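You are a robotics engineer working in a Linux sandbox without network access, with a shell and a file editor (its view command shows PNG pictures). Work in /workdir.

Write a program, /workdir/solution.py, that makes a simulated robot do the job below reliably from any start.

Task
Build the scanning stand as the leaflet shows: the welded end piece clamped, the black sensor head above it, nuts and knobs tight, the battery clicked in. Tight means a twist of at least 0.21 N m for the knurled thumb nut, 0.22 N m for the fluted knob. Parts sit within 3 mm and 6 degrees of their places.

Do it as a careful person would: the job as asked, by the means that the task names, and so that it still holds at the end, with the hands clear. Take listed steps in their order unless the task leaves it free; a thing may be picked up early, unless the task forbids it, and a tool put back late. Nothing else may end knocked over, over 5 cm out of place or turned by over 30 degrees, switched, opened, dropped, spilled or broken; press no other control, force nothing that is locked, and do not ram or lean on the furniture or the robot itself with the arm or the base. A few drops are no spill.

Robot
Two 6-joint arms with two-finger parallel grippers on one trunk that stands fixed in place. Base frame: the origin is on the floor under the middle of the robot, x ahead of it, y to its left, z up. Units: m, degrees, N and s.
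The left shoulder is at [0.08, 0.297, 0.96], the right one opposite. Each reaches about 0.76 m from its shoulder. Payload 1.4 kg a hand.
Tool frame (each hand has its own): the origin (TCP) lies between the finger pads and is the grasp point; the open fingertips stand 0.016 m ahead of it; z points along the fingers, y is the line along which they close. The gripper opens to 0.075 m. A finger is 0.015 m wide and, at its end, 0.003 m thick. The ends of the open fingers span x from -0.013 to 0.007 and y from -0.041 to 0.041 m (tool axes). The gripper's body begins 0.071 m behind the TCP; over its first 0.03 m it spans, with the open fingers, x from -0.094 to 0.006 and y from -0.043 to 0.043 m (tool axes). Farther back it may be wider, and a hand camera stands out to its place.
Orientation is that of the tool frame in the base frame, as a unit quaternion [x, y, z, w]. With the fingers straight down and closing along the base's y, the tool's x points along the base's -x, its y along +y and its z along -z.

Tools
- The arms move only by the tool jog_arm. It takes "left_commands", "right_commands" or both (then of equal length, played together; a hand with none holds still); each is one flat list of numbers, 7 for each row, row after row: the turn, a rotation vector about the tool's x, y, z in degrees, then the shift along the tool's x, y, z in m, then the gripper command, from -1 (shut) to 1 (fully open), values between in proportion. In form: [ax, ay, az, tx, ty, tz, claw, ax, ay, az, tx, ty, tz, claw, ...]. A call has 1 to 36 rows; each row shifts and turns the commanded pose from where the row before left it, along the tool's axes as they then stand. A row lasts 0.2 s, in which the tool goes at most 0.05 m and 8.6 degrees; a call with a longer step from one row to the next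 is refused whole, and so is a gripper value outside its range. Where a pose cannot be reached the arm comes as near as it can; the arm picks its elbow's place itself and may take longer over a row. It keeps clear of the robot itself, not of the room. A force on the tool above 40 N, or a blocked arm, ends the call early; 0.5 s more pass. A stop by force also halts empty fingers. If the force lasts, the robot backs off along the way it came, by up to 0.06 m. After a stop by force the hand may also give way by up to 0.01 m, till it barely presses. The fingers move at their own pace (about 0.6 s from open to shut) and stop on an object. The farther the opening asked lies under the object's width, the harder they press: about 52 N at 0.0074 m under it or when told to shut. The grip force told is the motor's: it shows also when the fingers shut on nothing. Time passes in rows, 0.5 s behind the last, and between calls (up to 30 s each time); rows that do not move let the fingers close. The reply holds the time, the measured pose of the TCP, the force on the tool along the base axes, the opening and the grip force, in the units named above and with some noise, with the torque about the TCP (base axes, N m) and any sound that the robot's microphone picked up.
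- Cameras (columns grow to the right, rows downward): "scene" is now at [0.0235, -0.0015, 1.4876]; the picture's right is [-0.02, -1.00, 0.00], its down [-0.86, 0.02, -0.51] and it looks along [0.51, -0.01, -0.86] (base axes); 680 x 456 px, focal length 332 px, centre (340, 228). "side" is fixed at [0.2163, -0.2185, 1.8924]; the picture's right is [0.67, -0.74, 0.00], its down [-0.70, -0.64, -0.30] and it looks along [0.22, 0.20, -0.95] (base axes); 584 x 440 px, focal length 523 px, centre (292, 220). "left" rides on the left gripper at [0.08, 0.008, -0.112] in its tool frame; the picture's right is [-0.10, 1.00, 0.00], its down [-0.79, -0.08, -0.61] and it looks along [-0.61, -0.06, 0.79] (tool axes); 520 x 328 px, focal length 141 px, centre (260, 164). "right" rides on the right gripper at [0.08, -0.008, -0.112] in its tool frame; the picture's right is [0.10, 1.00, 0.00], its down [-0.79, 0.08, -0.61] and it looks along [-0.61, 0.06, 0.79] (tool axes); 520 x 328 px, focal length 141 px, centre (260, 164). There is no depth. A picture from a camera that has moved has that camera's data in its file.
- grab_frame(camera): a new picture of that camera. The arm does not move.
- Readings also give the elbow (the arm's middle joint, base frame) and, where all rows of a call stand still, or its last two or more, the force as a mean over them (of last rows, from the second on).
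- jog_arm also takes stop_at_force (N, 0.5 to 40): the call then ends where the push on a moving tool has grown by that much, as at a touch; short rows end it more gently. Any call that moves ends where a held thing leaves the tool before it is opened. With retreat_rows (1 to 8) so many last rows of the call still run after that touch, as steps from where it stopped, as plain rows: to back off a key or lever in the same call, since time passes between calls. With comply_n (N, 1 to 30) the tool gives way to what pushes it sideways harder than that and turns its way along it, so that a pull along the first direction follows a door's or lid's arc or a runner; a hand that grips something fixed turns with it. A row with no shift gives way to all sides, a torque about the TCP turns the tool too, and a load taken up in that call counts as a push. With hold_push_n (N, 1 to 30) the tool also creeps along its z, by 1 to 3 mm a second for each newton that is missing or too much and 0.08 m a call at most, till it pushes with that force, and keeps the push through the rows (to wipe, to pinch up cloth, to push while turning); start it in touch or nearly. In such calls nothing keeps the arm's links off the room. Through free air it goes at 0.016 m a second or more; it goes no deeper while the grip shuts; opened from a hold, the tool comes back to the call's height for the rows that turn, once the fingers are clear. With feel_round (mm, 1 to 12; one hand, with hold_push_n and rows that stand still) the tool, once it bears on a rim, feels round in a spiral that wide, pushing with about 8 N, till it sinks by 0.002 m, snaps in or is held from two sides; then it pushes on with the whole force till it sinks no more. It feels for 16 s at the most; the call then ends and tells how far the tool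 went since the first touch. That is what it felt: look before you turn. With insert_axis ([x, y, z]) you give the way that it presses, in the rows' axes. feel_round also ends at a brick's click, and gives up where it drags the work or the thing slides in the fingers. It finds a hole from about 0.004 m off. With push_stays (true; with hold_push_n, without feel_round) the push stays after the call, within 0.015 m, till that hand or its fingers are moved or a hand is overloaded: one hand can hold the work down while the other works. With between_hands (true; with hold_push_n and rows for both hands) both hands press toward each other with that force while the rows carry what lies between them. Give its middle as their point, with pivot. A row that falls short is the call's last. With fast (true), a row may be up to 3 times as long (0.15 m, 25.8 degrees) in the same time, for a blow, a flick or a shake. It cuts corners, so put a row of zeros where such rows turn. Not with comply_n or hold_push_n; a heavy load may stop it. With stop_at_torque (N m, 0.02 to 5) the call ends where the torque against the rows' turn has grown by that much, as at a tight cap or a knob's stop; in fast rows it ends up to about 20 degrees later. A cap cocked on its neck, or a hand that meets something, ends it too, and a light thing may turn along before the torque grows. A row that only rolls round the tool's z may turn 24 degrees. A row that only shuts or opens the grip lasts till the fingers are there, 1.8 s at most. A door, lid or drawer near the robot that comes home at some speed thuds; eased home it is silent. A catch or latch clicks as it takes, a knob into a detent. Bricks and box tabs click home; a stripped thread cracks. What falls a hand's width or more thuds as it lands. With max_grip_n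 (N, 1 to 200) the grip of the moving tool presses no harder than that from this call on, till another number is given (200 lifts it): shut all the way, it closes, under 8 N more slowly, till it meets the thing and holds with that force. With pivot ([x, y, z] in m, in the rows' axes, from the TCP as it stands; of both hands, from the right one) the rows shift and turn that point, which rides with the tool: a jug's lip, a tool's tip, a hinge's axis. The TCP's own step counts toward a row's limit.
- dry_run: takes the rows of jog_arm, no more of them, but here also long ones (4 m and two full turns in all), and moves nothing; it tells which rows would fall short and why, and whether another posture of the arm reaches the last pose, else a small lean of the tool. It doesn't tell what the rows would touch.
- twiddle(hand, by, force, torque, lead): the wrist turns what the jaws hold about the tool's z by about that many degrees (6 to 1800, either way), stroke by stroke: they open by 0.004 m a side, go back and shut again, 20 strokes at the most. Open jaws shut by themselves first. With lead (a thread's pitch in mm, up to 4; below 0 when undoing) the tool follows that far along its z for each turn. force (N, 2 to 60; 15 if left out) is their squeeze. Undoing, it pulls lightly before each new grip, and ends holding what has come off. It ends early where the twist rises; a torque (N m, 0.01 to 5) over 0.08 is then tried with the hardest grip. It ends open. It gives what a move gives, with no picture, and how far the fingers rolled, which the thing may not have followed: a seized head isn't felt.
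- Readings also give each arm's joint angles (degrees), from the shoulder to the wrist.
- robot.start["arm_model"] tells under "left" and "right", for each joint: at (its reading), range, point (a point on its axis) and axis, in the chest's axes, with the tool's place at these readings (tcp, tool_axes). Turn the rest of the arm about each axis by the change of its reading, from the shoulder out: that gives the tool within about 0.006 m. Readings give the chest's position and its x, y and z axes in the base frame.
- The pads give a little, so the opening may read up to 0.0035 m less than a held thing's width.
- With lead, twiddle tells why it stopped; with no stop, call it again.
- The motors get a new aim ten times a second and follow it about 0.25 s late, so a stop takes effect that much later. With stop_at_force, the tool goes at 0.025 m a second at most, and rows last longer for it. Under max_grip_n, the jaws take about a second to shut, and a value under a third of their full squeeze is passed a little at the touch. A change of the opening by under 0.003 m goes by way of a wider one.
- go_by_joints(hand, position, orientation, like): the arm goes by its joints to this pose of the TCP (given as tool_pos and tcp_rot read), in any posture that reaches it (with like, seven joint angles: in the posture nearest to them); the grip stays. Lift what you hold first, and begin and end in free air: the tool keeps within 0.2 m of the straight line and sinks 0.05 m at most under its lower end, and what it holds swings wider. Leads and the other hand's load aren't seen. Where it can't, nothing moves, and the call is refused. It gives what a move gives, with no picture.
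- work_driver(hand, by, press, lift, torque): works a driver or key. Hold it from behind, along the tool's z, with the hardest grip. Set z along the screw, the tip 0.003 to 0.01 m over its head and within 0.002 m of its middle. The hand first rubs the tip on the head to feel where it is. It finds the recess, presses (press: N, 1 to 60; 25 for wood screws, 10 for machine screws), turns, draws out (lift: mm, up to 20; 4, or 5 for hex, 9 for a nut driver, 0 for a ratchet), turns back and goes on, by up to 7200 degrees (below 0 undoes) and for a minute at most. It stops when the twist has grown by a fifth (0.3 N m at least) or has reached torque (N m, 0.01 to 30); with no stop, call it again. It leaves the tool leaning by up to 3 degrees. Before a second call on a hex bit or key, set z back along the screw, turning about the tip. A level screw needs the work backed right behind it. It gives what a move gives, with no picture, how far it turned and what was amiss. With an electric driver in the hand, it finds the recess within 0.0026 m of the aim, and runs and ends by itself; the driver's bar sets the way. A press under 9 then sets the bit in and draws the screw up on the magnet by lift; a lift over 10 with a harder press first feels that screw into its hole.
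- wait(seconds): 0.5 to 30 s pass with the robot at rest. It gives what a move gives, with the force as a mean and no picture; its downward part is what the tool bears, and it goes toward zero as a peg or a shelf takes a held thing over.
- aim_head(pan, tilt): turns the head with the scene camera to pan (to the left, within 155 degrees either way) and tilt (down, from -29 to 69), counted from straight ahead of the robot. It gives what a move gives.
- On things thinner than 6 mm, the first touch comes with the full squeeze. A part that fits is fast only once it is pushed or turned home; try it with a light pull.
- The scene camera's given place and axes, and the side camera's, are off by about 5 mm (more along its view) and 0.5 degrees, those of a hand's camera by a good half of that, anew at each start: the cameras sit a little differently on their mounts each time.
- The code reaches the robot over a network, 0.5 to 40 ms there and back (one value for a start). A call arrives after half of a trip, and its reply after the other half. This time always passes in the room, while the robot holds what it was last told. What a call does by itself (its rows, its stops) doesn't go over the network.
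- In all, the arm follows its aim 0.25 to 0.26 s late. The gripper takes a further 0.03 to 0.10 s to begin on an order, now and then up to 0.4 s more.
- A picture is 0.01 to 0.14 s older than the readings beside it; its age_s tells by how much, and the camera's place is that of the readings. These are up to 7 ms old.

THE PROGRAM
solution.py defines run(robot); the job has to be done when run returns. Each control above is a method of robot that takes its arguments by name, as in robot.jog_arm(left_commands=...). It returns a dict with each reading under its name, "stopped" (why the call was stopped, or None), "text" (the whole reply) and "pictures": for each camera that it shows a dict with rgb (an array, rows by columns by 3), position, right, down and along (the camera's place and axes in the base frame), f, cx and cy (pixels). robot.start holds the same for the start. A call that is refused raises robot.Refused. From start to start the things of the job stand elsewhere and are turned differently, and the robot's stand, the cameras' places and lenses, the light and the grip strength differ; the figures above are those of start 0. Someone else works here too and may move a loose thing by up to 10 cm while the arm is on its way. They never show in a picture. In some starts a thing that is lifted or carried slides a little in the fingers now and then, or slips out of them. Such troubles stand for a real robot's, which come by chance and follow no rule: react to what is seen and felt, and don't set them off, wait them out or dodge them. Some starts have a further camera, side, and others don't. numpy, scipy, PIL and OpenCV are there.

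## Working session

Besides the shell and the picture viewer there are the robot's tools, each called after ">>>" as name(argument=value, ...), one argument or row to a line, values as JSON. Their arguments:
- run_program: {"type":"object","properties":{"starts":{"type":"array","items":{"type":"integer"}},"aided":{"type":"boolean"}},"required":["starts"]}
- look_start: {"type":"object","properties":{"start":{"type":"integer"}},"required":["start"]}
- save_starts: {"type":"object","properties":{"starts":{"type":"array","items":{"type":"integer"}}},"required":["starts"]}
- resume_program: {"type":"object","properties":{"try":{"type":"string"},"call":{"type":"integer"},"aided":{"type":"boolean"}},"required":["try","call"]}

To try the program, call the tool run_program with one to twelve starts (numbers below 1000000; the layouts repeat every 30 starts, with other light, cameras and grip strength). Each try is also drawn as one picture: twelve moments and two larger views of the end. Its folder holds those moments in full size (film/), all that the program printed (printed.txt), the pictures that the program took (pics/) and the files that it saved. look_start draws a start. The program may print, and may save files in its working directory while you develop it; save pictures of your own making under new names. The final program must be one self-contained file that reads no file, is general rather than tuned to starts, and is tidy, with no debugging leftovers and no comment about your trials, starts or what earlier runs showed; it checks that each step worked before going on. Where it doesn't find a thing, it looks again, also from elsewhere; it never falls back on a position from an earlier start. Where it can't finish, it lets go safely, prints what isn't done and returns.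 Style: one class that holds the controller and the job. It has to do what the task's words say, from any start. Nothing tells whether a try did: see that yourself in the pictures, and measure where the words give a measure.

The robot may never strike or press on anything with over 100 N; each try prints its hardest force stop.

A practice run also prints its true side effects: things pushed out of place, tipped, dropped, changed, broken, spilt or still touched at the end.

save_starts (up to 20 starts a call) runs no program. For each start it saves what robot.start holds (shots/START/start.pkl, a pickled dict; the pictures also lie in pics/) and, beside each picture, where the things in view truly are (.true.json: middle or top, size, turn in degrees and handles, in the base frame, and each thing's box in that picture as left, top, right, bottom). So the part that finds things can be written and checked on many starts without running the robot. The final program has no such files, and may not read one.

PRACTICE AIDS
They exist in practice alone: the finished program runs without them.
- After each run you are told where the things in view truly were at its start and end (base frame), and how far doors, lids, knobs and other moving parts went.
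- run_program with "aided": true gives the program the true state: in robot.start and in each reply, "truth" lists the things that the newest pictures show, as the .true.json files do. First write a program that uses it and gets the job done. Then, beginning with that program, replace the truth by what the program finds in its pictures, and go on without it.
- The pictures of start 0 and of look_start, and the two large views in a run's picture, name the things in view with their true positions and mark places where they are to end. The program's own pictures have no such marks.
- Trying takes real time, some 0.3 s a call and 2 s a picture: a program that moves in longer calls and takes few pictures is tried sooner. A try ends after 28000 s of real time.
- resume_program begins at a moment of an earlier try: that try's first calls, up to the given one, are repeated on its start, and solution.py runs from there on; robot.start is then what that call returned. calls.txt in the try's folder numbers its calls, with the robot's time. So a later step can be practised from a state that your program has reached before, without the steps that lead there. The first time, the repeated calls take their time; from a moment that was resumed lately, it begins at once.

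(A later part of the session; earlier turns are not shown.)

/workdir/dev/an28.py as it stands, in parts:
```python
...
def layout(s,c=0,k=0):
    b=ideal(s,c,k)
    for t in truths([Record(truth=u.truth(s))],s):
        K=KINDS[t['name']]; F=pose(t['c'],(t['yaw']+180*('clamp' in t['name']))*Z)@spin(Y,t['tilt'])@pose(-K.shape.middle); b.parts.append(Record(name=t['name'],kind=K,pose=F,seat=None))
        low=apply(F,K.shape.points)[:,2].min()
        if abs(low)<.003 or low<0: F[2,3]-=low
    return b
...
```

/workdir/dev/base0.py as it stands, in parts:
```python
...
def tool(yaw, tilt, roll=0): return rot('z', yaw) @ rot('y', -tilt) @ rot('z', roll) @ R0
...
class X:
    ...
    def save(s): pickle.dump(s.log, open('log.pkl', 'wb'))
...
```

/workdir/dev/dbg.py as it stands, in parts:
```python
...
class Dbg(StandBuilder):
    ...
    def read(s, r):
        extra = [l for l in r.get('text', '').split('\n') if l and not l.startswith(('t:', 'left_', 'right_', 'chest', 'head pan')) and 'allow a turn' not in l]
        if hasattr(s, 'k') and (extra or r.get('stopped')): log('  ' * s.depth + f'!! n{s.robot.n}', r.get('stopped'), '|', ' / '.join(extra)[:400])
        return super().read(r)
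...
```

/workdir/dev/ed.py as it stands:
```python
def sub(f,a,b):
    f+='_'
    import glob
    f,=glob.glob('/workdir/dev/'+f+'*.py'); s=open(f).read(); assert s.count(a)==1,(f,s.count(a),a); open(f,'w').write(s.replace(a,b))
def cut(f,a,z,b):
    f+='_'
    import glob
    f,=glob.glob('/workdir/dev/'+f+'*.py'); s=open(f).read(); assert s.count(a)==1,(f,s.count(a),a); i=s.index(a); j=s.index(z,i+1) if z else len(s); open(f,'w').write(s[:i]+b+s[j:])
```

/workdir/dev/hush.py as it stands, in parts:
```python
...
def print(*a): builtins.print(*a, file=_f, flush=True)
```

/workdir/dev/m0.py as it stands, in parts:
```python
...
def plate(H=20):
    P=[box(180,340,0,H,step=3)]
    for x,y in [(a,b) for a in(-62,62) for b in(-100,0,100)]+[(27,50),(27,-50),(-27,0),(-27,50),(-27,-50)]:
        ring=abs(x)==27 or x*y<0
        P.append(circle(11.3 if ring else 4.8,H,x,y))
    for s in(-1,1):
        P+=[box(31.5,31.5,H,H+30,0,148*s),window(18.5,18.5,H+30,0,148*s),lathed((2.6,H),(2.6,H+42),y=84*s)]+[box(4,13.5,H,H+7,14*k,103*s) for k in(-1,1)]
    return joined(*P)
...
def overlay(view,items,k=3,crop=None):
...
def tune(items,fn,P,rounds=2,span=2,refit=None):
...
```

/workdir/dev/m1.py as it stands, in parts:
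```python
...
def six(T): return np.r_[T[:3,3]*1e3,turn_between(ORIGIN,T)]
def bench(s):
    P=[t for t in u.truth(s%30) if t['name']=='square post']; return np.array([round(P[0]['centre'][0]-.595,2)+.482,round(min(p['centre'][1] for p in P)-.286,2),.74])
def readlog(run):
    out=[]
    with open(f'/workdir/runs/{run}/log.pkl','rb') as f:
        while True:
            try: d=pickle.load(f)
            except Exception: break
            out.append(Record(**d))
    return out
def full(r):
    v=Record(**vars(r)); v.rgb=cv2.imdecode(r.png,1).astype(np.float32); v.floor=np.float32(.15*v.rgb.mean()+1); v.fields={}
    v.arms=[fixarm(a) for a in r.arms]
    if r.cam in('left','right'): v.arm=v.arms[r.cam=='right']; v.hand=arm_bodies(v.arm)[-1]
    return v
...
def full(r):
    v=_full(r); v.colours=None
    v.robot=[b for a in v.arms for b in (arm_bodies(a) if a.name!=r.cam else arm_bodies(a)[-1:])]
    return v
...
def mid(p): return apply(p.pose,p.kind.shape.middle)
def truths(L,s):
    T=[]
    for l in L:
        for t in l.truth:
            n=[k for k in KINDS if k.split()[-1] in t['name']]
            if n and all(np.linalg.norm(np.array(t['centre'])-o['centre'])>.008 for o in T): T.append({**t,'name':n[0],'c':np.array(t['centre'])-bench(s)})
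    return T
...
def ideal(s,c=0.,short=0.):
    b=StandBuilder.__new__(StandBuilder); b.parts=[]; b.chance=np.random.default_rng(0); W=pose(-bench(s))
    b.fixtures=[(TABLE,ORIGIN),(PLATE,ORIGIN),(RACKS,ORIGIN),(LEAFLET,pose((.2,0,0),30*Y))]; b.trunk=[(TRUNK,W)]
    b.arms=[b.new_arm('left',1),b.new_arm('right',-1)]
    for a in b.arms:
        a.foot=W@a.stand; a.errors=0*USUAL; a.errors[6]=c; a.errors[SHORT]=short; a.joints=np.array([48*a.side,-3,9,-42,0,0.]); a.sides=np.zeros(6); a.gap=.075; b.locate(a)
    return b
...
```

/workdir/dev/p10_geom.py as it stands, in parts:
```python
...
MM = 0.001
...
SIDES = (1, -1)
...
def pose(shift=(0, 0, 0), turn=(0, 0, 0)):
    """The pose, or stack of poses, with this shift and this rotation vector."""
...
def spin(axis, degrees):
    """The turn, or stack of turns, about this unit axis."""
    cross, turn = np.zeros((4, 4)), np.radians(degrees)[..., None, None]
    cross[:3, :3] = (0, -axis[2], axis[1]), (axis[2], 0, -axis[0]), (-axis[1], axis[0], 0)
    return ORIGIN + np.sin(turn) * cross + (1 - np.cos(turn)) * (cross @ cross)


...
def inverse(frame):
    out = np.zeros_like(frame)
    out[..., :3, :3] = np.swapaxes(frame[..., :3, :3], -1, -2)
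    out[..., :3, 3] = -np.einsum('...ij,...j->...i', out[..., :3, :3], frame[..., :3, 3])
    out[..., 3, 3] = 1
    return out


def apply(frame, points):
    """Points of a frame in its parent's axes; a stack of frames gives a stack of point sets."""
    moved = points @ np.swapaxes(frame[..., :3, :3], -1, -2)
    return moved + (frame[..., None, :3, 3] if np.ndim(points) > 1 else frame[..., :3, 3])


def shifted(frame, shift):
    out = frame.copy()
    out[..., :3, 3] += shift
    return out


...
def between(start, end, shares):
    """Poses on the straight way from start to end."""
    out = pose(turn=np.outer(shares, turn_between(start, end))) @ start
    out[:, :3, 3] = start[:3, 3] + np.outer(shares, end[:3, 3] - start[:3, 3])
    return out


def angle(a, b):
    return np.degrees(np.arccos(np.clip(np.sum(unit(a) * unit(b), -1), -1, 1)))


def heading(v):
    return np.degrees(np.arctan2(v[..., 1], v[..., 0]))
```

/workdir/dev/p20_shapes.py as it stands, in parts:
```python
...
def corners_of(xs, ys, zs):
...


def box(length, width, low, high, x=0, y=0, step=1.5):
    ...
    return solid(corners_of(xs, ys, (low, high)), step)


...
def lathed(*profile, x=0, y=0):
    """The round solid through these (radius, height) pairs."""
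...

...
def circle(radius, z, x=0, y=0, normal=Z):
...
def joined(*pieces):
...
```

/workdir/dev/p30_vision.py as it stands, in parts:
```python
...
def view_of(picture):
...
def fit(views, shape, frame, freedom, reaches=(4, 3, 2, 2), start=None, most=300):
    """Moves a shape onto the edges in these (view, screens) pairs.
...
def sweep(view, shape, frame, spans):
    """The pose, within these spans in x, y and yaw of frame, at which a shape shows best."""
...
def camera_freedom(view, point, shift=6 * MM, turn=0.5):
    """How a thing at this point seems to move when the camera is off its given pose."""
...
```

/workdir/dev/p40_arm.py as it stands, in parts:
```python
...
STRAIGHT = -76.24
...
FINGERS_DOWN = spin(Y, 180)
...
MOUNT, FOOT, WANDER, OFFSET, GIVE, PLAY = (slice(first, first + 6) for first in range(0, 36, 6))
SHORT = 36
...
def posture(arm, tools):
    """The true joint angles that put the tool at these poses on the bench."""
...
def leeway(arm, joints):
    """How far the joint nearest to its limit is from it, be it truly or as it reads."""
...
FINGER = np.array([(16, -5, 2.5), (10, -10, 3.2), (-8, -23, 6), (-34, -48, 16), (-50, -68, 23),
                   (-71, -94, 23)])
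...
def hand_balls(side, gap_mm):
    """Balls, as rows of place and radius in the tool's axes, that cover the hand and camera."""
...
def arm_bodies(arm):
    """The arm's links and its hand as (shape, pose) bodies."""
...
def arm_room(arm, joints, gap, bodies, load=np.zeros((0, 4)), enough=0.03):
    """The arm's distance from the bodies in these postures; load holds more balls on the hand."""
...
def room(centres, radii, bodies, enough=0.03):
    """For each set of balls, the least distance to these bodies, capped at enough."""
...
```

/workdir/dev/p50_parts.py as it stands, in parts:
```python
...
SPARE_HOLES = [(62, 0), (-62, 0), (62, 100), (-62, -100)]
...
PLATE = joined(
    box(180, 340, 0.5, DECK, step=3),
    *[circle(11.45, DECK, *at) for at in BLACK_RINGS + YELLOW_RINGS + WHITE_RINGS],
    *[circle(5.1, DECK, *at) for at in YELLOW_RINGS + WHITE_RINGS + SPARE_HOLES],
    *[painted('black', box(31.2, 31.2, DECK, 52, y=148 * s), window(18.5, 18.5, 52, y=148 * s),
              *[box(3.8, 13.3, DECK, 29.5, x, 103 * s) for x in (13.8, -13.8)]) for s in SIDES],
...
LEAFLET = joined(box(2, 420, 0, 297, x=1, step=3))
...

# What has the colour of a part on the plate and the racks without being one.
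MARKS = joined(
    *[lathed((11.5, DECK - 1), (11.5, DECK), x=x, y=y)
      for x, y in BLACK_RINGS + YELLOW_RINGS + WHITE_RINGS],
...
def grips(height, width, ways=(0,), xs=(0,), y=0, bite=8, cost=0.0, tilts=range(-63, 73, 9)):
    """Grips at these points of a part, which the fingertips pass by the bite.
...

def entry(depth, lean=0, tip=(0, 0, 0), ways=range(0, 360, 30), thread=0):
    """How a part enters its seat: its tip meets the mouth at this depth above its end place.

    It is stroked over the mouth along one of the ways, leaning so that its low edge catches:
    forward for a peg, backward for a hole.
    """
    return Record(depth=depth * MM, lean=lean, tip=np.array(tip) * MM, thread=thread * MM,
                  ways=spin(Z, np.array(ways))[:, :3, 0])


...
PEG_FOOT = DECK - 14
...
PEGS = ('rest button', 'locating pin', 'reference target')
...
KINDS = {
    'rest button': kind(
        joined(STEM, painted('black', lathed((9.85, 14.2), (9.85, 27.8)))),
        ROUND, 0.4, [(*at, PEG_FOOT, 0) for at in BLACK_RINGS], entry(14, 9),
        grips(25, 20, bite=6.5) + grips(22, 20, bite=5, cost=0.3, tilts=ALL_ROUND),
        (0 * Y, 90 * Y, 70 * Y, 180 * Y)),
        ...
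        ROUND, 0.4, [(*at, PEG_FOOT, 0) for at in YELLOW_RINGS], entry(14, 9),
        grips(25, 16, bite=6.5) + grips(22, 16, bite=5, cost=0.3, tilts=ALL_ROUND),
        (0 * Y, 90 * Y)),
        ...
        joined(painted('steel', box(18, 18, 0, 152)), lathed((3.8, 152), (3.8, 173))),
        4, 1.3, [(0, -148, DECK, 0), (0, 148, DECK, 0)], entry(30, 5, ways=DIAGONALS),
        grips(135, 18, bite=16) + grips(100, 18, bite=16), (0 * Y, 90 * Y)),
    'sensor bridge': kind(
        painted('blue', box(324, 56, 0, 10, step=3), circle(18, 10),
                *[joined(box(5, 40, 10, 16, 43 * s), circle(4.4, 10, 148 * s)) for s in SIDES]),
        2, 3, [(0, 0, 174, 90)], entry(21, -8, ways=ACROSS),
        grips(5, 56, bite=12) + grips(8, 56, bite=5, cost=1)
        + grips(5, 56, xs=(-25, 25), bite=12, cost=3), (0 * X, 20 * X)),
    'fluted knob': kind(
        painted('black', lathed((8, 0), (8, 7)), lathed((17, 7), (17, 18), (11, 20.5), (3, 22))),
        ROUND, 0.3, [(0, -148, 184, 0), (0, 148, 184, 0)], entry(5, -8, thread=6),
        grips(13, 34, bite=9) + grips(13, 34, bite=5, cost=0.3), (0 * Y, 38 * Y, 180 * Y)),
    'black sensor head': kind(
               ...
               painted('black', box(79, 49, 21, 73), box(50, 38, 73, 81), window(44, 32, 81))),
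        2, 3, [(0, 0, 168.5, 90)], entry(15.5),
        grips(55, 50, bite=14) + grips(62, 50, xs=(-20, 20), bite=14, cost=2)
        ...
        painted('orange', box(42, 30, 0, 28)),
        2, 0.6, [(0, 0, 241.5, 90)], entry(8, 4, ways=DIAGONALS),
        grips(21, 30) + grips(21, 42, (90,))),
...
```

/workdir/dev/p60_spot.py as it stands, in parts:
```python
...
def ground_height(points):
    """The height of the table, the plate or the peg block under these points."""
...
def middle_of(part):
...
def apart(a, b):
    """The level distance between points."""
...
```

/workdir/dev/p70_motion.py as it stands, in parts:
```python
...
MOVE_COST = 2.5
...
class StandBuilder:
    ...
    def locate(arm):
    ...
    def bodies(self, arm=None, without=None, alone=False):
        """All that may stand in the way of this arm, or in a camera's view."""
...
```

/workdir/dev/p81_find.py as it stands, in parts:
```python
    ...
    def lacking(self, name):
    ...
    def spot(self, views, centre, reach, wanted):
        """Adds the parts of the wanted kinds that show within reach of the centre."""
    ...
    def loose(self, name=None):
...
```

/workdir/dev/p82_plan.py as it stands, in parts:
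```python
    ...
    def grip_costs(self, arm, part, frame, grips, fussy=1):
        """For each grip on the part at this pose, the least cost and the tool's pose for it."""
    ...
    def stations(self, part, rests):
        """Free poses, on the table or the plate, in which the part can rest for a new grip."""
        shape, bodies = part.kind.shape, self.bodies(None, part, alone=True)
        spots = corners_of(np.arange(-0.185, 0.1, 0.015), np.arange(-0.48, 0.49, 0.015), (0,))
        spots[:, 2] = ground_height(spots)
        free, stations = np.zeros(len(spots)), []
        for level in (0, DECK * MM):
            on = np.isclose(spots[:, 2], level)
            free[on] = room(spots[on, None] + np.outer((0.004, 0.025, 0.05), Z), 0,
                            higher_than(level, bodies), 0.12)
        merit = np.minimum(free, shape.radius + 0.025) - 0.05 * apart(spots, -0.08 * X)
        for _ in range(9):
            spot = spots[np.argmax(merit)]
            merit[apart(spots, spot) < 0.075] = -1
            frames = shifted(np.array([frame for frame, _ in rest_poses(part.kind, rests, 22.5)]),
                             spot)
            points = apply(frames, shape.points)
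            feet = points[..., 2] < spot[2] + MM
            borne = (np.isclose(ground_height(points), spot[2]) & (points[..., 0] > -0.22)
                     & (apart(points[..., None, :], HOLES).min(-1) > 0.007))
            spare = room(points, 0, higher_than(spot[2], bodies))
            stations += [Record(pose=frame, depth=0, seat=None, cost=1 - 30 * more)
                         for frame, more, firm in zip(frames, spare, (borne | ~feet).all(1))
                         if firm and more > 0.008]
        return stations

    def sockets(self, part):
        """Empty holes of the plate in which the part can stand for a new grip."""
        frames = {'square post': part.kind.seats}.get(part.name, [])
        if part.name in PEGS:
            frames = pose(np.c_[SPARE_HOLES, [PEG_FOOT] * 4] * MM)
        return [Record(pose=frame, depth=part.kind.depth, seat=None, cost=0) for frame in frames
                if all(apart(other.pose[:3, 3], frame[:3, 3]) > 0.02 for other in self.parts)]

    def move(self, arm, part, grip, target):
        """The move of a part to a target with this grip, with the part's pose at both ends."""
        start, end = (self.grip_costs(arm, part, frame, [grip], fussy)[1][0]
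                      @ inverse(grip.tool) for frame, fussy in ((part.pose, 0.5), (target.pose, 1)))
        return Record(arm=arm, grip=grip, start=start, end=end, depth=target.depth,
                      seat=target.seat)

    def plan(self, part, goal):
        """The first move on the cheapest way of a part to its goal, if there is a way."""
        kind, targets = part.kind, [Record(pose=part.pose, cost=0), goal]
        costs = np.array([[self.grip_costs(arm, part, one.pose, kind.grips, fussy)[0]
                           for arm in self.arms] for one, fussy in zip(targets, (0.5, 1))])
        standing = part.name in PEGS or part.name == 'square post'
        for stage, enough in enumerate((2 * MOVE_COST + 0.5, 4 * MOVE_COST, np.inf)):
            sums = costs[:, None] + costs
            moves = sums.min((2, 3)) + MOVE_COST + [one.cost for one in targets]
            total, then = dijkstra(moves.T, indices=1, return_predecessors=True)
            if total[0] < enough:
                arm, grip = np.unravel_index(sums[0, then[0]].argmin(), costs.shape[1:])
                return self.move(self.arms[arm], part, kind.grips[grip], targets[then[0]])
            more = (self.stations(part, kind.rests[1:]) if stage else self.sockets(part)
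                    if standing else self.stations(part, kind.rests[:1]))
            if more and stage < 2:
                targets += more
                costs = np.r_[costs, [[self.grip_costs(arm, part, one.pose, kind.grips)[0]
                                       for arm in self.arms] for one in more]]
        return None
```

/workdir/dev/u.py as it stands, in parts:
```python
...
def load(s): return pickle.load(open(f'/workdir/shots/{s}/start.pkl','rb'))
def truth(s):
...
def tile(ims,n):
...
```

View /workdir/v/a.png

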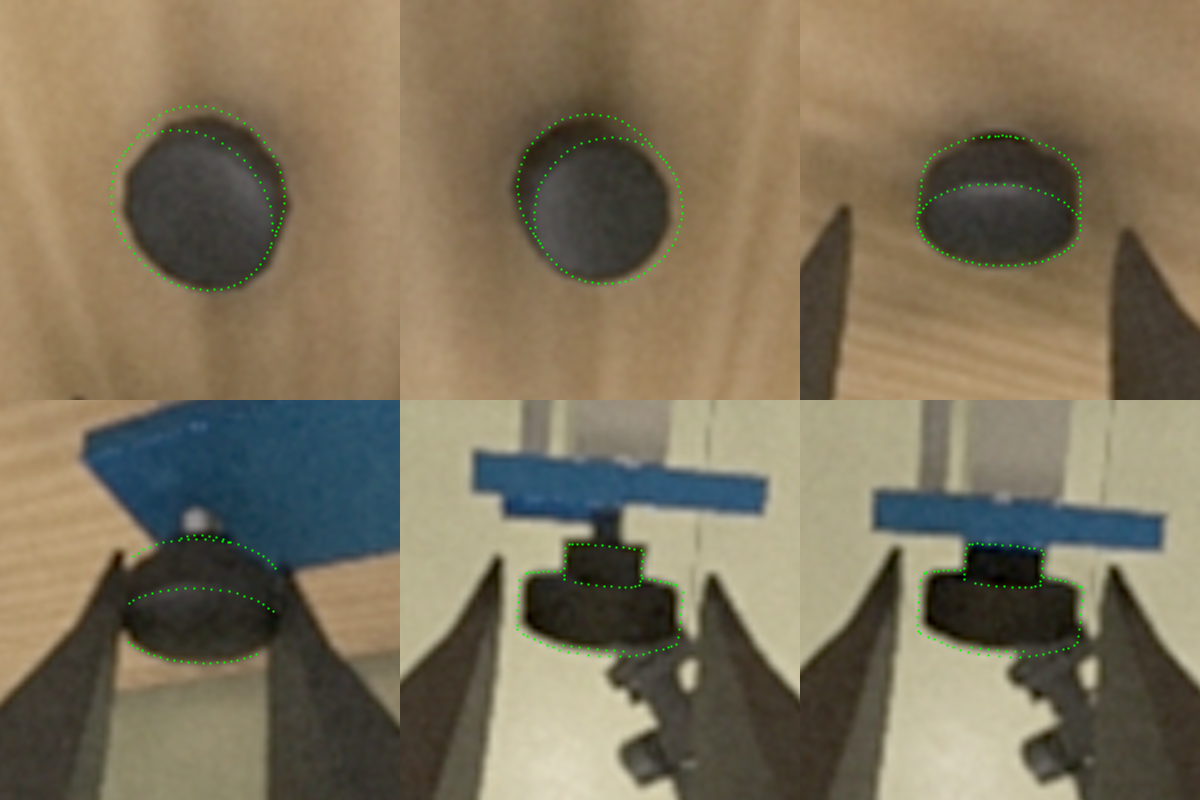

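```bash
cd /workdir/dev; rm -f ../v/*; cat > an35.py <<'E'
exec(open('m1.py').read())
L=readlog('026_start1')
def fn(t,r,w,l,x,h,rr): return joined(box(324,56,0,t,step=3),circle(r,t),*[joined(box(w,l,t,h,x*s),circle(rr,t,148*s)) for s in SIDES])
P=dict(t=8,r=18,w=5,l=40,x=43,h=16,rr=4.4)
items=[]
for k in (71,72,73,74,75,76,77,78):
    v=full(L[k]); F=[p[1] for p in L[max(k,73)].parts if p[0]=='sensor bridge'][0]
    if k<75: F=pose((-.156,0,.014),90*Z)
    b=fit([(v,v.robot)],fn(**P),F,np.diag([2*MM,2*MM,2*MM,.5,.5,.5]),(5,4,3,2,2)); print(six(b.pose),b.found); items.append((v,b.pose,v.robot))
P=tune(items,fn,P,3,2,np.diag([1*MM,1*MM,1*MM,.2,.2,.2]))
ims=[overlay(v,[(fn(**P),F,s)],3,(F[:3,3],200)) for v,F,s in items[1::3]]
def fk(r0,h0,R,h1,r2,h2): return joined(lathed((r0,0),(r0,h0)),lathed((R,h0),(R,h1),(r2,h2),(3,22)))
Q=dict(r0=8,h0=7,R=16.5,h1=18,r2=11,h2=20.5); items=[]
for k in (79,80,81,82,88,95,104,110):
    v=full(L[k]); t=min([t for l in L[k-1:k+1] for t in l.truth if t['name']=='fluted knob'][::-1] or [dict(centre=[.646,-.292,.751])],key=lambda t:np.linalg.norm((t['centre']-bench(1)-v.arm.tool[:3,3])[:2]))
    F=pose(t['centre']-bench(1)-.011*Z); b=fit([(v,v.robot)],fk(**Q),F,np.diag([3*MM,3*MM,1*MM,.1,.1,.1]),(5,4,3,2,2)); print(six(b.pose)-six(F),b.found); items.append((v,b.pose,v.robot))
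Q=tune(items,fk,Q,3,1.5,np.diag([1*MM,1*MM,.5*MM,.2,.2,.2]))
u.save('a',u.tile(ims+[overlay(v,[(fk(**Q),F,s)],7,(F[:3,3]+.01*Z,200)) for v,F,s in items[1::2][:3]],3))
E
python3 an35.py
```

```text
[-156.02    0.19   12.42    0.23   -0.18   89.92] 0.9550173010380623
[-156.22    0.39   13.62   -0.08    0.19   89.85] 0.8383838383838383
[-155.89   -0.74   13.78    0.09    0.08   89.86] 0.8906882591093117
[-155.94   -0.95   14.00    0.02   -0.06   89.99] 0.9188034188034188
[-158.15   -2.37   42.04   -0.12    0.73   89.90] 0.9064039408866995
[ -2.14  -2.41 205.78   0.11   1.21  89.75] 0.8916256157635468
[ -4.58  -0.28 199.08  -5.94  -5.63  89.74] 0.9113300492610837
[  0.96  -1.04 173.21   0.03   0.13  89.83] 0.9356435643564357
{'t': 8.0, 'r': 18.0, 'w': 4.25, 'l': 39.75, 'x': 44.0, 'h': 16.0, 'rr': 4.03}
[ 0.78  0.42 -0.96 -0.01  0.00 -0.00] 0.8163265306122449
[ 0.43 -2.45 -0.76  0.00  0.00  0.00] 0.74
[ 0.40 -0.01  0.68  0.01 -0.01  0.00] 0.803921568627451
[-0.37 -1.11  1.07  0.01 -0.01  0.00] 0.7962962962962963
[-0.36  0.41  1.19  0.00  0.00 -0.00] 0.7346938775510204
[-0.25  2.60  1.85  0.01  0.00 -0.00] 0.7669902912621359
[-0.50  0.44  2.02 -0.01  0.00 -0.00] 0.82
[-0.72  2.37  1.73  0.01 -0.00  0.00] 0.845360824742268
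{'r0': 8.47, 'h0': 7.38, 'R': 16.5, 'h1': 17.62, 'r2': 11.47, 'h2': 19.29}
```

View /workdir/v/a.png

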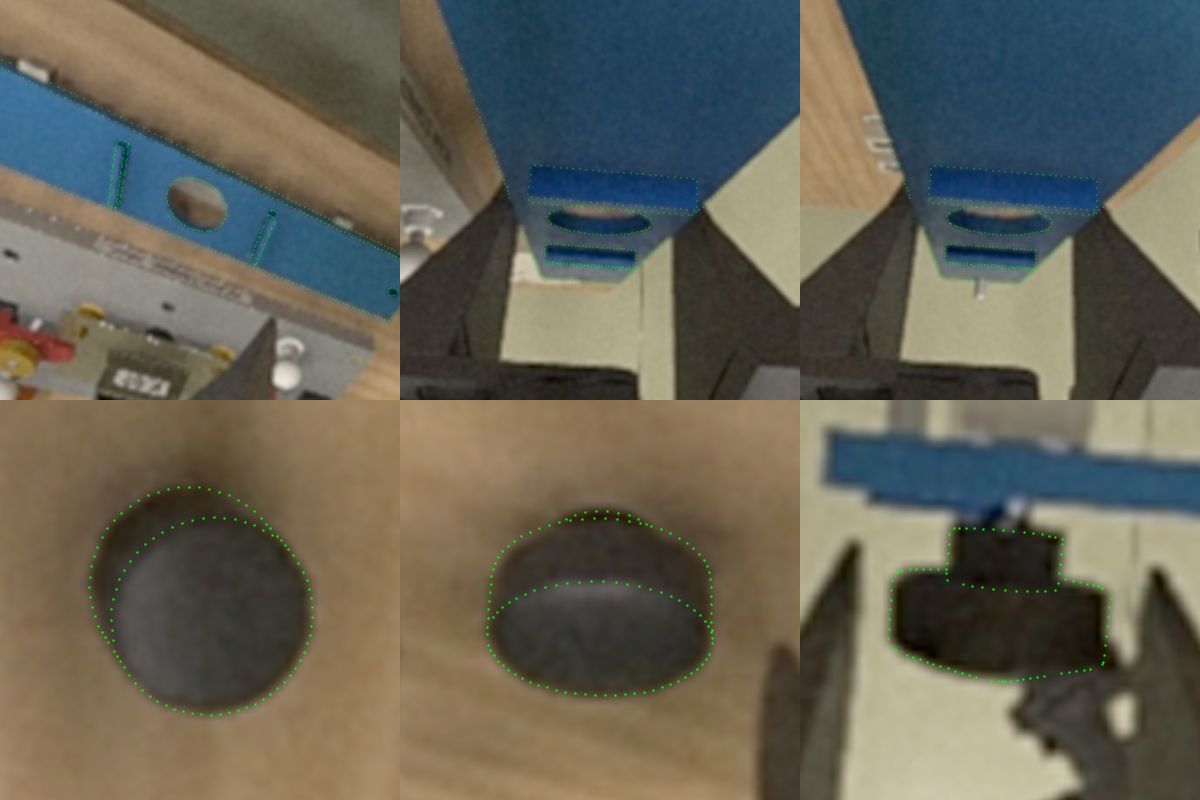

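```bash
cd /workdir/dev; python3 - <<'E'
from ed import *
sub('p50',"""box(324, 56, 0, 10, step=3), circle(18, 10),
                *[joined(box(5, 40, 10, 16, 43 * s), circle(4.4, 10, 148 * s)) for s in SIDES]),
        2, 3,""","""box(324, 56, 0, 8, step=3), circle(18, 8),
                *[joined(box(4.2, 40, 8, 16, 44 * s), circle(4.3, 8, 148 * s)) for s in SIDES]),
        2, 3.7,""")
sub('p50',"""grips(5, 56, bite=12) + grips(8, 56, bite=5, cost=1)
        + grips(5, 56, xs=(-25, 25), bite=12, cost=3)""","""grips(4, 56, bite=12) + grips(6, 56, bite=5, cost=1)
        + grips(4, 56, xs=(-25, 25), bite=12, cost=3)""")
sub('p50',"lathed((8, 0), (8, 7)), lathed((17, 7), (17, 18), (11, 20.5), (3, 22))),","lathed((8.4, 0), (8.4, 7.7)),\n                lathed((16.5, 7.7), (16.5, 18), (11.5, 20.2), (3, 22))),")
sub('p50',"[(0, -148, 184, 0), (0, 148, 184, 0)], entry(5, -8, thread=6),","[(0, -148, 182, 0), (0, 148, 182, 0)], entry(6, -8, thread=7),")
sub('p50',"grips(13, 34, bite=9) + grips(13, 34, bite=5, cost=0.3)","grips(13, 33, bite=9) + grips(13, 33, bite=5, cost=0.3)")
sub('p50',"168.5, 90","166.5, 90"); sub('p50',"241.5, 90","239.5, 90"); sub('p50',"4, 1.3, [","4, 1.5, [")
E
cat an28.py; ls *.pkl; grep -l "spot(" an*.py
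```

```text
from m1 import *
def layout(s,c=0,k=0):
    b=ideal(s,c,k)
    for t in truths([Record(truth=u.truth(s))],s):
        K=KINDS[t['name']]; F=pose(t['c'],(t['yaw']+180*('clamp' in t['name']))*Z)@spin(Y,t['tilt'])@pose(-K.shape.middle); b.parts.append(Record(name=t['name'],kind=K,pose=F,seat=None))
        low=apply(F,K.shape.points)[:,2].min()
        if abs(low)<.003 or low<0: F[2,3]-=low
    return b
if __name__=='__main__':
  for s in map(int,sys.argv[1:]):
    b=layout(s); out=[]; t0=time.time()
    for n,K in KINDS.items():
        for i,F in enumerate(K.seats):
            goal=Record(pose=F,depth=K.depth,seat=i,cost=0); o=''
            if not b.loose(n): b.parts.append(Record(name=n,kind=K,pose=F,seat=i)); continue
            p=min(b.loose(n),key=lambda p:apart(mid(p),F[:3,3]))
            for k in range(5):
                st=b.plan(p,goal)
                if st is None: o+='X'; break
                o+=st[0].name[0]; p.pose=st[2].pose
                if st[2] is goal: break
            p.pose,p.seat=F,i; out.append(n.split()[-1][:2]+':'+o)
    print(s,f'{time.time()-t0:.0f}s',*out,flush=True)
cal.pkl
kin.pkl
an13.py
an14.py
```

```bash
cd /workdir/dev; python3 - <<'E'
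s=open('an28.py').read()
s=s.replace("o+=st[0].name[0]; p.pose=st[2].pose","o+=st.arm.name[0]; p.pose=st.end").replace("if st[2] is goal","if st.seat is not None").replace("b=layout(s);","b=layout(s,0,.003);").replace("Record(pose=F,depth=K.depth","Record(pose=shifted(F,K.thread*Z),depth=K.depth").replace("if st is None: o+='X'; break","if st is None: o+='X%s'%(mid(p)*1e3).round().astype(int).tolist()+('!' if min(b.grip_costs(a,p,goal.pose,K.grips)[0].min() for a in b.arms)>99 else ''); break")
open('an28.py','w').write(s)
E
export OMP_NUM_THREADS=1 OPENBLAS_NUM_THREADS=1; (python3 an28.py $(seq 0 14) > o3.txt &  python3 an28.py $(seq 15 29) > o5.txt; wait); cat o3.txt o5.txt | sed 's/, /,/g'
```

```text
0 14s bu:l bu:l bu:l pi:l pi:l pi:r cl:lr cl:X[297,312,7] nu:l nu:l ta:l ta:l po:l po:l br:r he:rr
1 6s bu:r bu:l bu:l pi:l pi:l pi:r cl:lr cl:l nu:r nu:l ta:l ta:l po:l po:l br:r he:r
15 23s bu:l bu:l bu:l pi:l pi:l pi:r cl:l cl:l nu:X[258,289,8] nu:l ta:l ta:l po:l po:l br:l he:rlTraceback (most recent call last):
  File "/workdir/dev/an28.py", line 18, in <module>
    st=b.plan(p,goal)
  File "<string>", line 1502, in plan
  File "<string>", line 1462, in stations
  File "<string>", line 65, in shifted
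IndexError: too many indices for array: array is 1-dimensional, but 2 were indexed
Traceback (most recent call last):
  File "/workdir/dev/an28.py", line 18, in <module>
    st=b.plan(p,goal)
  File "<string>", line 1502, in plan
  File "<string>", line 1462, in stations
  File "<string>", line 65, in shifted
IndexError: too many indices for array: array is 1-dimensional, but 2 were indexed
```

```bash
cd /workdir/dev; python3 - <<'E'
from ed import *
cut('p82','    def plan(',None,'''    def odd_grips(self, arm, part):
        """Grips from any side on a part that lies out of reach of its usual ones."""
        count, uniform, skin = 40000, self.chance.uniform, skin_of(part.kind.shape)
        tools = (spin(Z, heading(middle_of(part) - arm.foot[:3, 3]))
                 @ spin(Y, uniform(-95, 20, count)) @ spin(X, self.chance.normal(0, 20, count))
                 @ spin(Z, uniform(-117, 117, count)) @ FINGERS_DOWN)
        spots = apply(part.pose, self.chance.choice(skin, (2, count)).mean(0))
        tools = shifted(tools, spots) @ pose(-11 * MM * Z)
        tools = tools[leeway(arm, posture(arm, tools)) > 0][:3000]
        tools = tools[arm_room(arm, posture(arm, tools), 0.02, self.bodies(arm, part, True)) > 0]
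        grips = [grip for tool in inverse(part.pose) @ tools if (grip := pinch(skin, tool))]
        rises = np.outer((0, 0.005, 0.01, 0.02), Z)[:, None]
        grips = [grip for grip in grips for balls in [hand_balls(0, round(grip.width / MM) + 17)]
                 if room(apply(part.pose @ grip.tool, balls[:, :3]) + rises, balls[:, 3],
                         [(part.kind.shape, part.pose)]).min() > MM]
        costs = self.grip_costs(arm, part, part.pose, grips, 0)[0] if grips else []
        return [grips[k] for k in np.argsort(costs)[:8] if costs[k] < np.inf]

    def plan(self, part, goal):
        """The first move on the cheapest way of a part to its goal, with new grips in between."""
        kind, targets = part.kind, [Record(pose=part.pose, cost=0)]
        costs = [[self.grip_costs(arm, part, part.pose, kind.grips, 0.5)[0] for arm in self.arms]]
        stages = ((lambda: [goal], 2.2 * MOVE_COST),
                  (lambda: self.sockets(part) or self.stations(part, kind.rests[:1]), 6 * MOVE_COST),
                  (lambda: self.stations(part, kind.rests[:2]), np.inf))
        for more, enough in stages:
            targets += more()
            costs += [[self.grip_costs(arm, part, one.pose, kind.grips)[0] for arm in self.arms]
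                      for one in targets[len(costs):]]
            table = np.array(costs)
            moves = np.array([(table + row).min((1, 2)) + MOVE_COST + one.cost
                              for row, one in zip(table, targets)])
            total, then = dijkstra(moves, indices=1, return_predecessors=True)
            if total[0] < enough:
                arm, grip = np.unravel_index((table[0] + table[then[0]]).argmin(), table.shape[1:])
                return self.move(self.arms[arm], part, kind.grips[grip], targets[then[0]])
        return self.fetching(part, [(one, rest) for one, rest in zip(targets[2:], total[2:])
                                    if rest < np.inf and not one.depth])

    def fetching(self, part, stations):
        """A move with an odd grip to one of these stations, each given with the cost from there."""
        options = [(np.inf,)]
        for arm in self.arms:
            grips = self.odd_grips(arm, part)
            for station, rest in stations if grips else ():
                costs = sum(self.grip_costs(arm, part, frame, grips, 0)[0]
                            for frame in (part.pose, station.pose))
                tipping = angle(station.pose[2, :3], part.pose[2, :3]) / 30
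                options.append((costs.min() + station.cost + rest + tipping,
                                arm, part, grips[costs.argmin()], station))
        cost, *best = min(options, key=lambda one: one[0])
        if cost == np.inf:
            raise RuntimeError(f'no hand can take the {part.name} to its place')
        return self.move(*best)

''')
sub('p50','def entry(','''def skin_of(shape, step=1.2 * MM):
    """Points all over the surface of a shape."""
    low, high = shape.points.min(0), shape.points.max(0)
    points = corners_of(*[np.arange(a + 1e-4, b, step) for a, b in zip(low, high)])
    outside = np.min([(points @ one.planes[:, :3].T + one.planes[:, 3]).max(1)
                      for one in shape.solids], 0)
    return np.r_[points[(outside < 0) & (outside > -step)], shape.edges[:, :3]]


def pinch(skin, tool):
    """The grip that the fingers get on this surface from this pose, if it is a firm one."""
    points = apply(inverse(tool), skin)
    least = np.interp(-points[:, 2], -FINGER[:, 0] * MM, FINGER[:, 1] * MM)
    inside = np.min([points[:, 0] - least, 6.5 * MM - points[:, 0], 0.016 - points[:, 2]], 0)
    inner, outer = points[inside > 2.5 * MM], points[inside > -MM]
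    if len(inner) < 10:
        return None
    ends = np.array([inner[s * inner[:, 1] > (s * inner[:, 1]).max() - MM].mean(0) for s in SIDES])
    width, middle, skew = np.ptp(outer[:, 1]), ends.mean(0), angle(ends[0] - ends[1], Y)
    wedge = (width - np.ptp(inner[:, 1])) / MM
    if not 0.01 < width < 0.062 or skew > 25 or wedge > 1.5:
        return None
    return Record(width=width, cost=skew / 15 + wedge + abs(middle[2] - 0.005) / 0.01,
                  point=apply(tool, middle), tool=tool @ pose(middle[1] * Y))


def entry(''')
s=open('an28.py').read()
s=s.replace("st=b.plan(p,goal)","""try: st=b.plan(p,goal)
                except RuntimeError: st=None
                if st and not any(st.grip is g for g in K.grips): o+=f'<odd c{st.grip.cost:.1f} roll{90-angle((st.start@st.grip.tool)[:3,1],Z):.0f} bend{posture(st.arm,st.start@st.grip.tool)[2]-STRAIGHT:.0f}>'""")
open('an28.py','w').write(s)
E
export OMP_NUM_THREADS=1 OPENBLAS_NUM_THREADS=1; (python3 an28.py $(seq 0 14) > o3.txt &  python3 an28.py $(seq 15 29) > o5.txt; wait); cat o3.txt o5.txt | sed 's/, /,/g;s/ [a-z][a-z]:[lr]\b//g'
```

```text
0 9s cl:llr cl:X[297,312,7] he:rr
1 6s cl:lr
2 24s nu:X[224,333,8] he:<odd c3.4 roll14 bend30>rl
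3 34s bu:X[146,139,14] cl:lr
4 48s bu:X[-210,15,14] cl:X[191,360,7] br:X[128,-13,8] he:rl
5 26s cl:X[201,309,7] nu:<odd c0.3 roll3 bend37>rr
6 43s bu:X[294,293,14] cl:<odd c2.4 roll28 bend31>lr nu:X[169,257,8] ta:lr po:lr
7 11s cl:<odd c2.6 roll22 bend50>lr cl:<odd c1.9 roll-12 bend26>ll
8 4s cl:lr
9 5s cl:lr cl:ll he:rr
10 51s pi:lrr cl:lr nu:X[167,314,8]
11 25s pi:X[239,175,20] cl:lr ta:lr
12 6s ta:ll he:rl
13 8s bu:lr cl:lr
14 25s bu:<odd c0.8 roll-35 bend24>ll
15 19s nu:X[258,289,8] he:rl
16 31s bu:<odd c0.7 roll-34 bend47>ll cl:lr he:<odd c3.1 roll-14 bend29>rr
17 24s cl:lr nu:X[197,324,8]
18 26s cl:lrr nu:<odd c2.1 roll-1 bend25>ll po:lr he:rr
19 104s bu:<odd c0.7 roll-2 bend78>ll bu:<odd c0.8 roll1 bend54>rr pi:<odd c1.5 roll23 bend57>lr cl:lr nu:X[254,284,8] po:lr
20 36s bu:<odd c0.8 roll-4 bend48>rl cl:lr po:lr
21 26s cl:<odd c1.5 roll19 bend44>lr nu:X[133,48,8] po:lr he:rr
22 31s cl:lr cl:<odd c0.8 roll1 bend80>ll nu:X[122,8,8]
23 53s bu:ll pi:lll cl:<odd c1.1 roll9 bend84>lr
24 33s bu:X[280,227,14] cl:lr ta:ll
25 13s cl:<odd c1.9 roll11 bend136>lr po:lr
26 9s cl:lr ta:lr po:lr he:X[328,-279,40]
27 30s cl:<odd c0.6 roll18 bend54>lr nu:X[277,252,8] po:lr
28 7s pi:rr cl:lr
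29 7s cl:lr
```

```bash
cd /workdir/dev; python3 - <<'E'
from ed import *
sub('p50',"grips(22, 20, bite=5, cost=0.3","grips(21, 20, bite=4, cost=0.3"); sub('p50',"grips(22, 16, bite=5, cost=0.3","grips(21, 16, bite=3.5, cost=0.3")
sub('p50',"cost=skew / 15 + wedge + abs(middle[2] - 0.005) / 0.01,","cost=1 + skew / 15 + wedge + abs(middle[2] - 0.005) / 0.01,")
sub('p82',"""        grips = [grip for grip in grips for balls in [hand_balls(0, round(grip.width / MM) + 17)]
                 if room(apply(part.pose @ grip.tool, balls[:, :3]) + rises, balls[:, 3],
                         [(part.kind.shape, part.pose)]).min() > MM]
        costs = self.grip_costs(arm, part, part.pose, grips, 0)[0] if grips else []
        return [grips[k] for k in np.argsort(costs)[:8] if costs[k] < np.inf]
""","""        return [grip for grip in sorted(grips, key=lambda one: one.cost)[:150]
                for balls in [hand_balls(0, round(grip.width / MM) + 17)]
                if room(apply(part.pose @ grip.tool, balls[:, :3]) + rises, balls[:, 3],
                        [(part.kind.shape, part.pose)]).min() > MM]
""")
cut('p82','        return self.fetching(',None,'''        return None

    def best_grips(self, part, odd=True):
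        """The handiest ways, as (cost, arm, grip), to take hold of a part as it lies."""
        options = []
        for arm in self.arms:
            grips = part.kind.grips + (self.odd_grips(arm, part) if odd else [])
            costs = self.grip_costs(arm, part, part.pose, grips, 0)[0]
            options += [(cost, arm, grip) for cost, grip in zip(costs, grips)]
        return sorted(options, key=lambda one: one[0])[:16]

    def obstacle(self, part):
        """The loose part, if any, that keeps the hands from a good grip on this one."""
        parts, others = self.parts, [one for one in self.loose() if one is not part]
        hindered = self.best_grips(part)[0][0]
        self.parts = [one for one in parts if one.seat is not None]
        cost, arm, grip = self.best_grips(part)[0]
        joints = posture(arm, self.grip_costs(arm, part, part.pose, [grip], 0)[1][0])
        self.parts = parts
        return next((one for one in others if cost < hindered - 2 and arm_room(
            arm, joints, grip.width + 0.01, [(one.kind.shape, one.pose)]) < 0.005), None)

    def fetching(self, part):
        """The move that takes a part to a handy place beside the plate."""
        stations = [one for one in self.stations(part, part.kind.rests[:2])
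                    if not ground_height(apply(one.pose, part.kind.shape.points)).any()]
        options, choices = self.best_grips(part), [(np.inf,)]
        for arm in self.arms:
            own = [(cost, grip) for cost, one, grip in options if one is arm and cost < np.inf]
            for station in stations + self.racks(part) if own else ():
                costs, grips = zip(*own)
                costs += self.grip_costs(arm, part, station.pose, grips, 0)[0] + station.cost
                choices.append((costs.min(), arm, part, grips[costs.argmin()], station))
        cost, *best = min(choices, key=lambda one: one[0])
        if cost == np.inf:
            raise RuntimeError(f'no hand can get at the {part.name}')
        return self.move(*best)

''')
cut('p82','    def sockets(','    def move(','''    def holders(self, part):
        """Empty holes of the plate, or the rack, in which the part can wait for a new grip."""
        frames, depth = [], part.kind.depth
        if part.name in PEGS:
            frames = pose(np.c_[SPARE_HOLES, [PEG_FOOT] * 4] * MM)
        elif part.name == 'square post':
            frames = part.kind.seats
        elif part.name == 'sensor bridge':
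            frames, depth = [BRIDGE_RACK], 0
        return [Record(pose=frame, depth=depth, seat=None, cost=0) for frame in frames
                if all(apart(other.pose[:3, 3], frame[:3, 3]) > 0.02 for other in self.parts)]

''')
sub('p82',"""        stations = [one for one in self.stations(part, part.kind.rests[:2])
                    if not ground_height(apply(one.pose, part.kind.shape.points)).any()]""","""        stations = [one for one in self.stations(part, part.kind.rests[:2]) + self.holders(part)
                    if not ground_height(one.pose[None, :3, 3])]""")
sub('p82',"stations + self.racks(part) if own","stations if own")
sub('p82',"(lambda: self.sockets(part) or self.stations(part, kind.rests[:1]), 6 * MOVE_COST),","(lambda: self.holders(part) or self.stations(part, kind.rests[:1]),\n                   6 * MOVE_COST),")
sub('p83',"self.sockets(part)","self.holders(part)")
sub('p82',"""            stations += [Record(pose=frame, depth=0, seat=None, cost=1 - 30 * more)
                         for frame, more, firm in zip(frames, spare, (borne | ~feet).all(1))
                         if firm and more > 0.008]""","""            costs = 1 - 30 * spare + 2 * (frames[:, 2, 2] < 0.9) + 5 * (points[..., 2].max(1) > 0.1)
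            fit_for = (borne | ~feet).all(1) & (spare > 0.008)
            stations += [Record(pose=frame, depth=0, seat=None, cost=cost)
                         for frame, cost in zip(frames[fit_for], costs[fit_for])]""")
sub('p50',"\n\n# What has the colour","\nBRIDGE_RACK = pose((-156 * MM, 0, 14 * MM), 90 * Z)\n\n# What has the colour")
E
cat > an37.py <<'E'
from m1 import *
out={}
for s in range(30):
    b=ideal(s); st=u.load(s); b.read(st); v=view_of(st['pictures']['scene']); g=pose(bench(s))
    best=fit([(v,[])],PLATE,g,camera_freedom(v,g[:3,3]),(5,4,3,2,2,2),most=600); v.pose=inverse(best.pose)@v.pose
    v.robot=[x for a in b.arms for x in arm_bodies(a)]
    F=sweep(v,LEAFLET,pose((.22,0,0),30*Y),(.1,.2,18)); b.fixtures[3]=(LEAFLET,F); b.spot([v],.1*X,.64,KINDS)
    out[s]=(F,[(p.name,p.pose) for p in b.parts if p.name in('fluted knob','battery')]); print(s,six(F)[[0,1,5]].round(),len(out[s][1]),end='; ')
pickle.dump(out,open('lay.pkl','wb'))
E
python3 an37.py
cat > an28.py <<'E'
from m1 import *
LAY=pickle.load(open('lay.pkl','rb'))
def layout(s,c=0,k=0):
    b=ideal(s,c,k); b.fixtures[3]=(LEAFLET,LAY[s%30][0])
    for t in truths([Record(truth=u.truth(s%30))],s):
        K=KINDS[t['name']]; F=pose(t['c'],(t['yaw']+180*('clamp' in t['name']))*Z)@spin(Y,t['tilt'])@pose(-K.shape.middle); b.parts.append(Record(name=t['name'],kind=K,pose=F,seat=None))
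        low=apply(F,K.shape.points)[:,2].min()
        if abs(low)<.003 or low<0: F[2,3]-=low
    for n,F in LAY[s%30][1]:
        if b.lacking(n) and all(apart(p.pose[:3,3],F[:3,3])>.02 for p in b.parts): b.parts.append(Record(name=n,kind=KINDS[n],pose=F,seat=None))
    if s>=30:
        r=np.random.default_rng(s)
        for a in b.arms: a.errors[OFFSET]=r.normal(size=6)*(.4,.4,.4,0,1.5,0)+r.choice(SIDES,6)*r.uniform(.5,1,6)*(0,0,0,3,0,5); a.errors[SHORT]=r.uniform(.001,.006); b.locate(a)
    return b
def tag(st,K):
    return st.arm.name[0]+('' if any(st.grip is g for g in K.grips) else f'<c{st.grip.cost:.1f} roll{90-angle((st.start@st.grip.tool)[:3,1],Z):.0f} b{posture(st.arm,st.start@st.grip.tool)[2]-STRAIGHT:.0f}>')
if __name__=='__main__':
  for s in map(int,sys.argv[1:]):
    b=layout(s,0,.003); out=[]; t0=time.time()
    for p in b.loose():
        if b.threatened(p):
            try: st=b.fetching(p); p.pose=st.end; out.append('EARLY '+p.name+tag(st,p.kind))
            except RuntimeError: out.append('EARLYFAIL '+p.name)
    for n,K in KINDS.items():
        for i,F in enumerate(K.seats):
            goal=Record(pose=shifted(F,K.thread*Z),depth=K.depth,seat=i,cost=0); o=''
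            if not b.loose(n): b.parts.append(Record(name=n,kind=K,pose=F,seat=i)); continue
            p=min(b.loose(n),key=lambda p:apart(mid(p),F[:3,3]))
            for k in range(7):
                st=b.plan(p,goal); q=p
                if not st:
                    q=b.obstacle(p) or p; o+='/' if q is p else '/'+q.name.split()[-1]+'-'
                    try: st=b.fetching(q)
                    except RuntimeError: o+='X%s'%(mid(p)*1e3).round().astype(int).tolist(); break
                o+=tag(st,q.kind); q.pose=st.end
                if st.seat is not None: break
                if min(b.grip_costs(a,p,goal.pose,K.grips)[0].min() for a in b.arms)>99: o+='XSEAT'; break
            else: o+='XLOOP'
            p.pose,p.seat=F,i; out.append(n.split()[-1][:2]+':'+o)
    print(s,f'{time.time()-t0:.0f}s',*out,flush=True)
E
cat >> p82_plan.py <<'E'
    def threatened(self, part):
        """Whether the stand, as it grows, will get in the way of the hand that takes this part."""
        fixtures, names = self.fixtures, list(KINDS)
        self.fixtures = fixtures + [(KINDS[name].shape, seat)
                                    for name in names[:names.index(part.name)]
                                    for seat in KINDS[name].seats]
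        later = self.best_grips(part, odd=False)[0][0]
        if later == np.inf:
            later = self.best_grips(part)[0][0]
        self.fixtures = fixtures
        return later > 3.5 and self.best_grips(part)[0][0] < later - 2.5

E
export OMP_NUM_THREADS=1 OPENBLAS_NUM_THREADS=1; (timeout 480 python3 an28.py $(seq 0 15) > o3.txt &  timeout 480 python3 an28.py $(seq 16 29) > o5.txt; wait); cat o3.txt o5.txt | sed 's/, /,/g;s/ [a-z][a-z]:[lr]\{1,2\}\b//g'
```

```text
0 [ 228.00    0.00    7.00] 2; 1 [224.00  94.00  -3.00] 0; 2 [230.00  72.00  -3.00] 0; 3 [210.00  20.00  -1.00] 0; 4 [238.00  50.00  -7.00] 0; 5 [230.00   6.00  -6.00] 0; 6 [222.00  28.00  -2.00] 3; 7 [238.00   8.00  -3.00] 0; 8 [ 184.00   58.00    2.00] 1; 9 [ 182.00    2.00    2.00] 0; 10 [ 236.00    2.00   10.00] 0; 11 [200.00 -98.00  -5.00] 1; 12 [192.00 -32.00   3.00] 0; 13 [142.00 -74.00  -0.00] 2; 14 [220.00  68.00  -6.00] 3; 15 [ 132.00    0.00    2.00] 3; 16 [164.00 -40.00  -1.00] 1; 17 [188.00  14.00  -1.00] 2; 18 [210.00 -86.00   0.00] 2; 19 [218.00  -4.00  -1.00] 3; 20 [222.00  66.00  -6.00] 1; 21 [206.00 -62.00   5.00] 0; 22 [ 214.00 -102.00   -8.00] 3; 23 [230.00 -62.00   0.00] 0; 24 [186.00 -70.00  -1.00] 0; 25 [230.00 -34.00  13.00] 0; 26 [204.00  24.00  -8.00] 3; 27 [232.00  -4.00  -7.00] 0; 28 [214.00  40.00  -2.00] 0; 29 [ 226.00   96.00    5.00] 1; 
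Still running in the background as job /tmp/bash_jobs.1000/27388a974dd2 (pid 5733).
```

```bash
sleep 20; cd /workdir/dev; cat o3.txt o5.txt | sed 's/, /,/g;s/ [a-z][a-z]:[lr]\{1,2\}\b//g'
```

```text
0 63s cl:llr cl:/X[297,312,7] kn:/X[71,-13,14]
1 8s
2 42s EARLY black sensor headr nu:/post-ll
3 41s bu:/X[146,139,14]
4 76s bu:/X[-210,15,14] cl:/post-l/post-l/l<c2.4 roll-28 b37>l br:/X[128,-13,8]
5 49s cl:/post-l/X[201,309,7] nu:/X[142,-2,8]
6 80s EARLYFAIL strap clamp bu:/post-l/X[294,293,14] cl:/r<c3.6 roll35 b33>r
7 38s cl:/post-l/l<c2.3 roll-17 b30>r cl:/l<c3.9 roll-12 b35>rl
8 58s kn:/X[25,171,11]
9 8s
16 41s bu:/target-X[243,264,14] he:/r<c3.2 roll-14 b38>r
17 93s cl:llr nu:/post-l/post-X[197,324,8] kn:/X[67,69,14]
18 110s cl:lrr nu:/X[151,69,8] kn:/X[97,-52,11] kn:/head-rr
19 135s bu:/l<c1.7 roll2 b73>ll bu:/X[-22,241,14] pi:/post-ll nu:/X[254,284,8]
20 58s bu:/r<c1.7 roll-2 b51>ll
```

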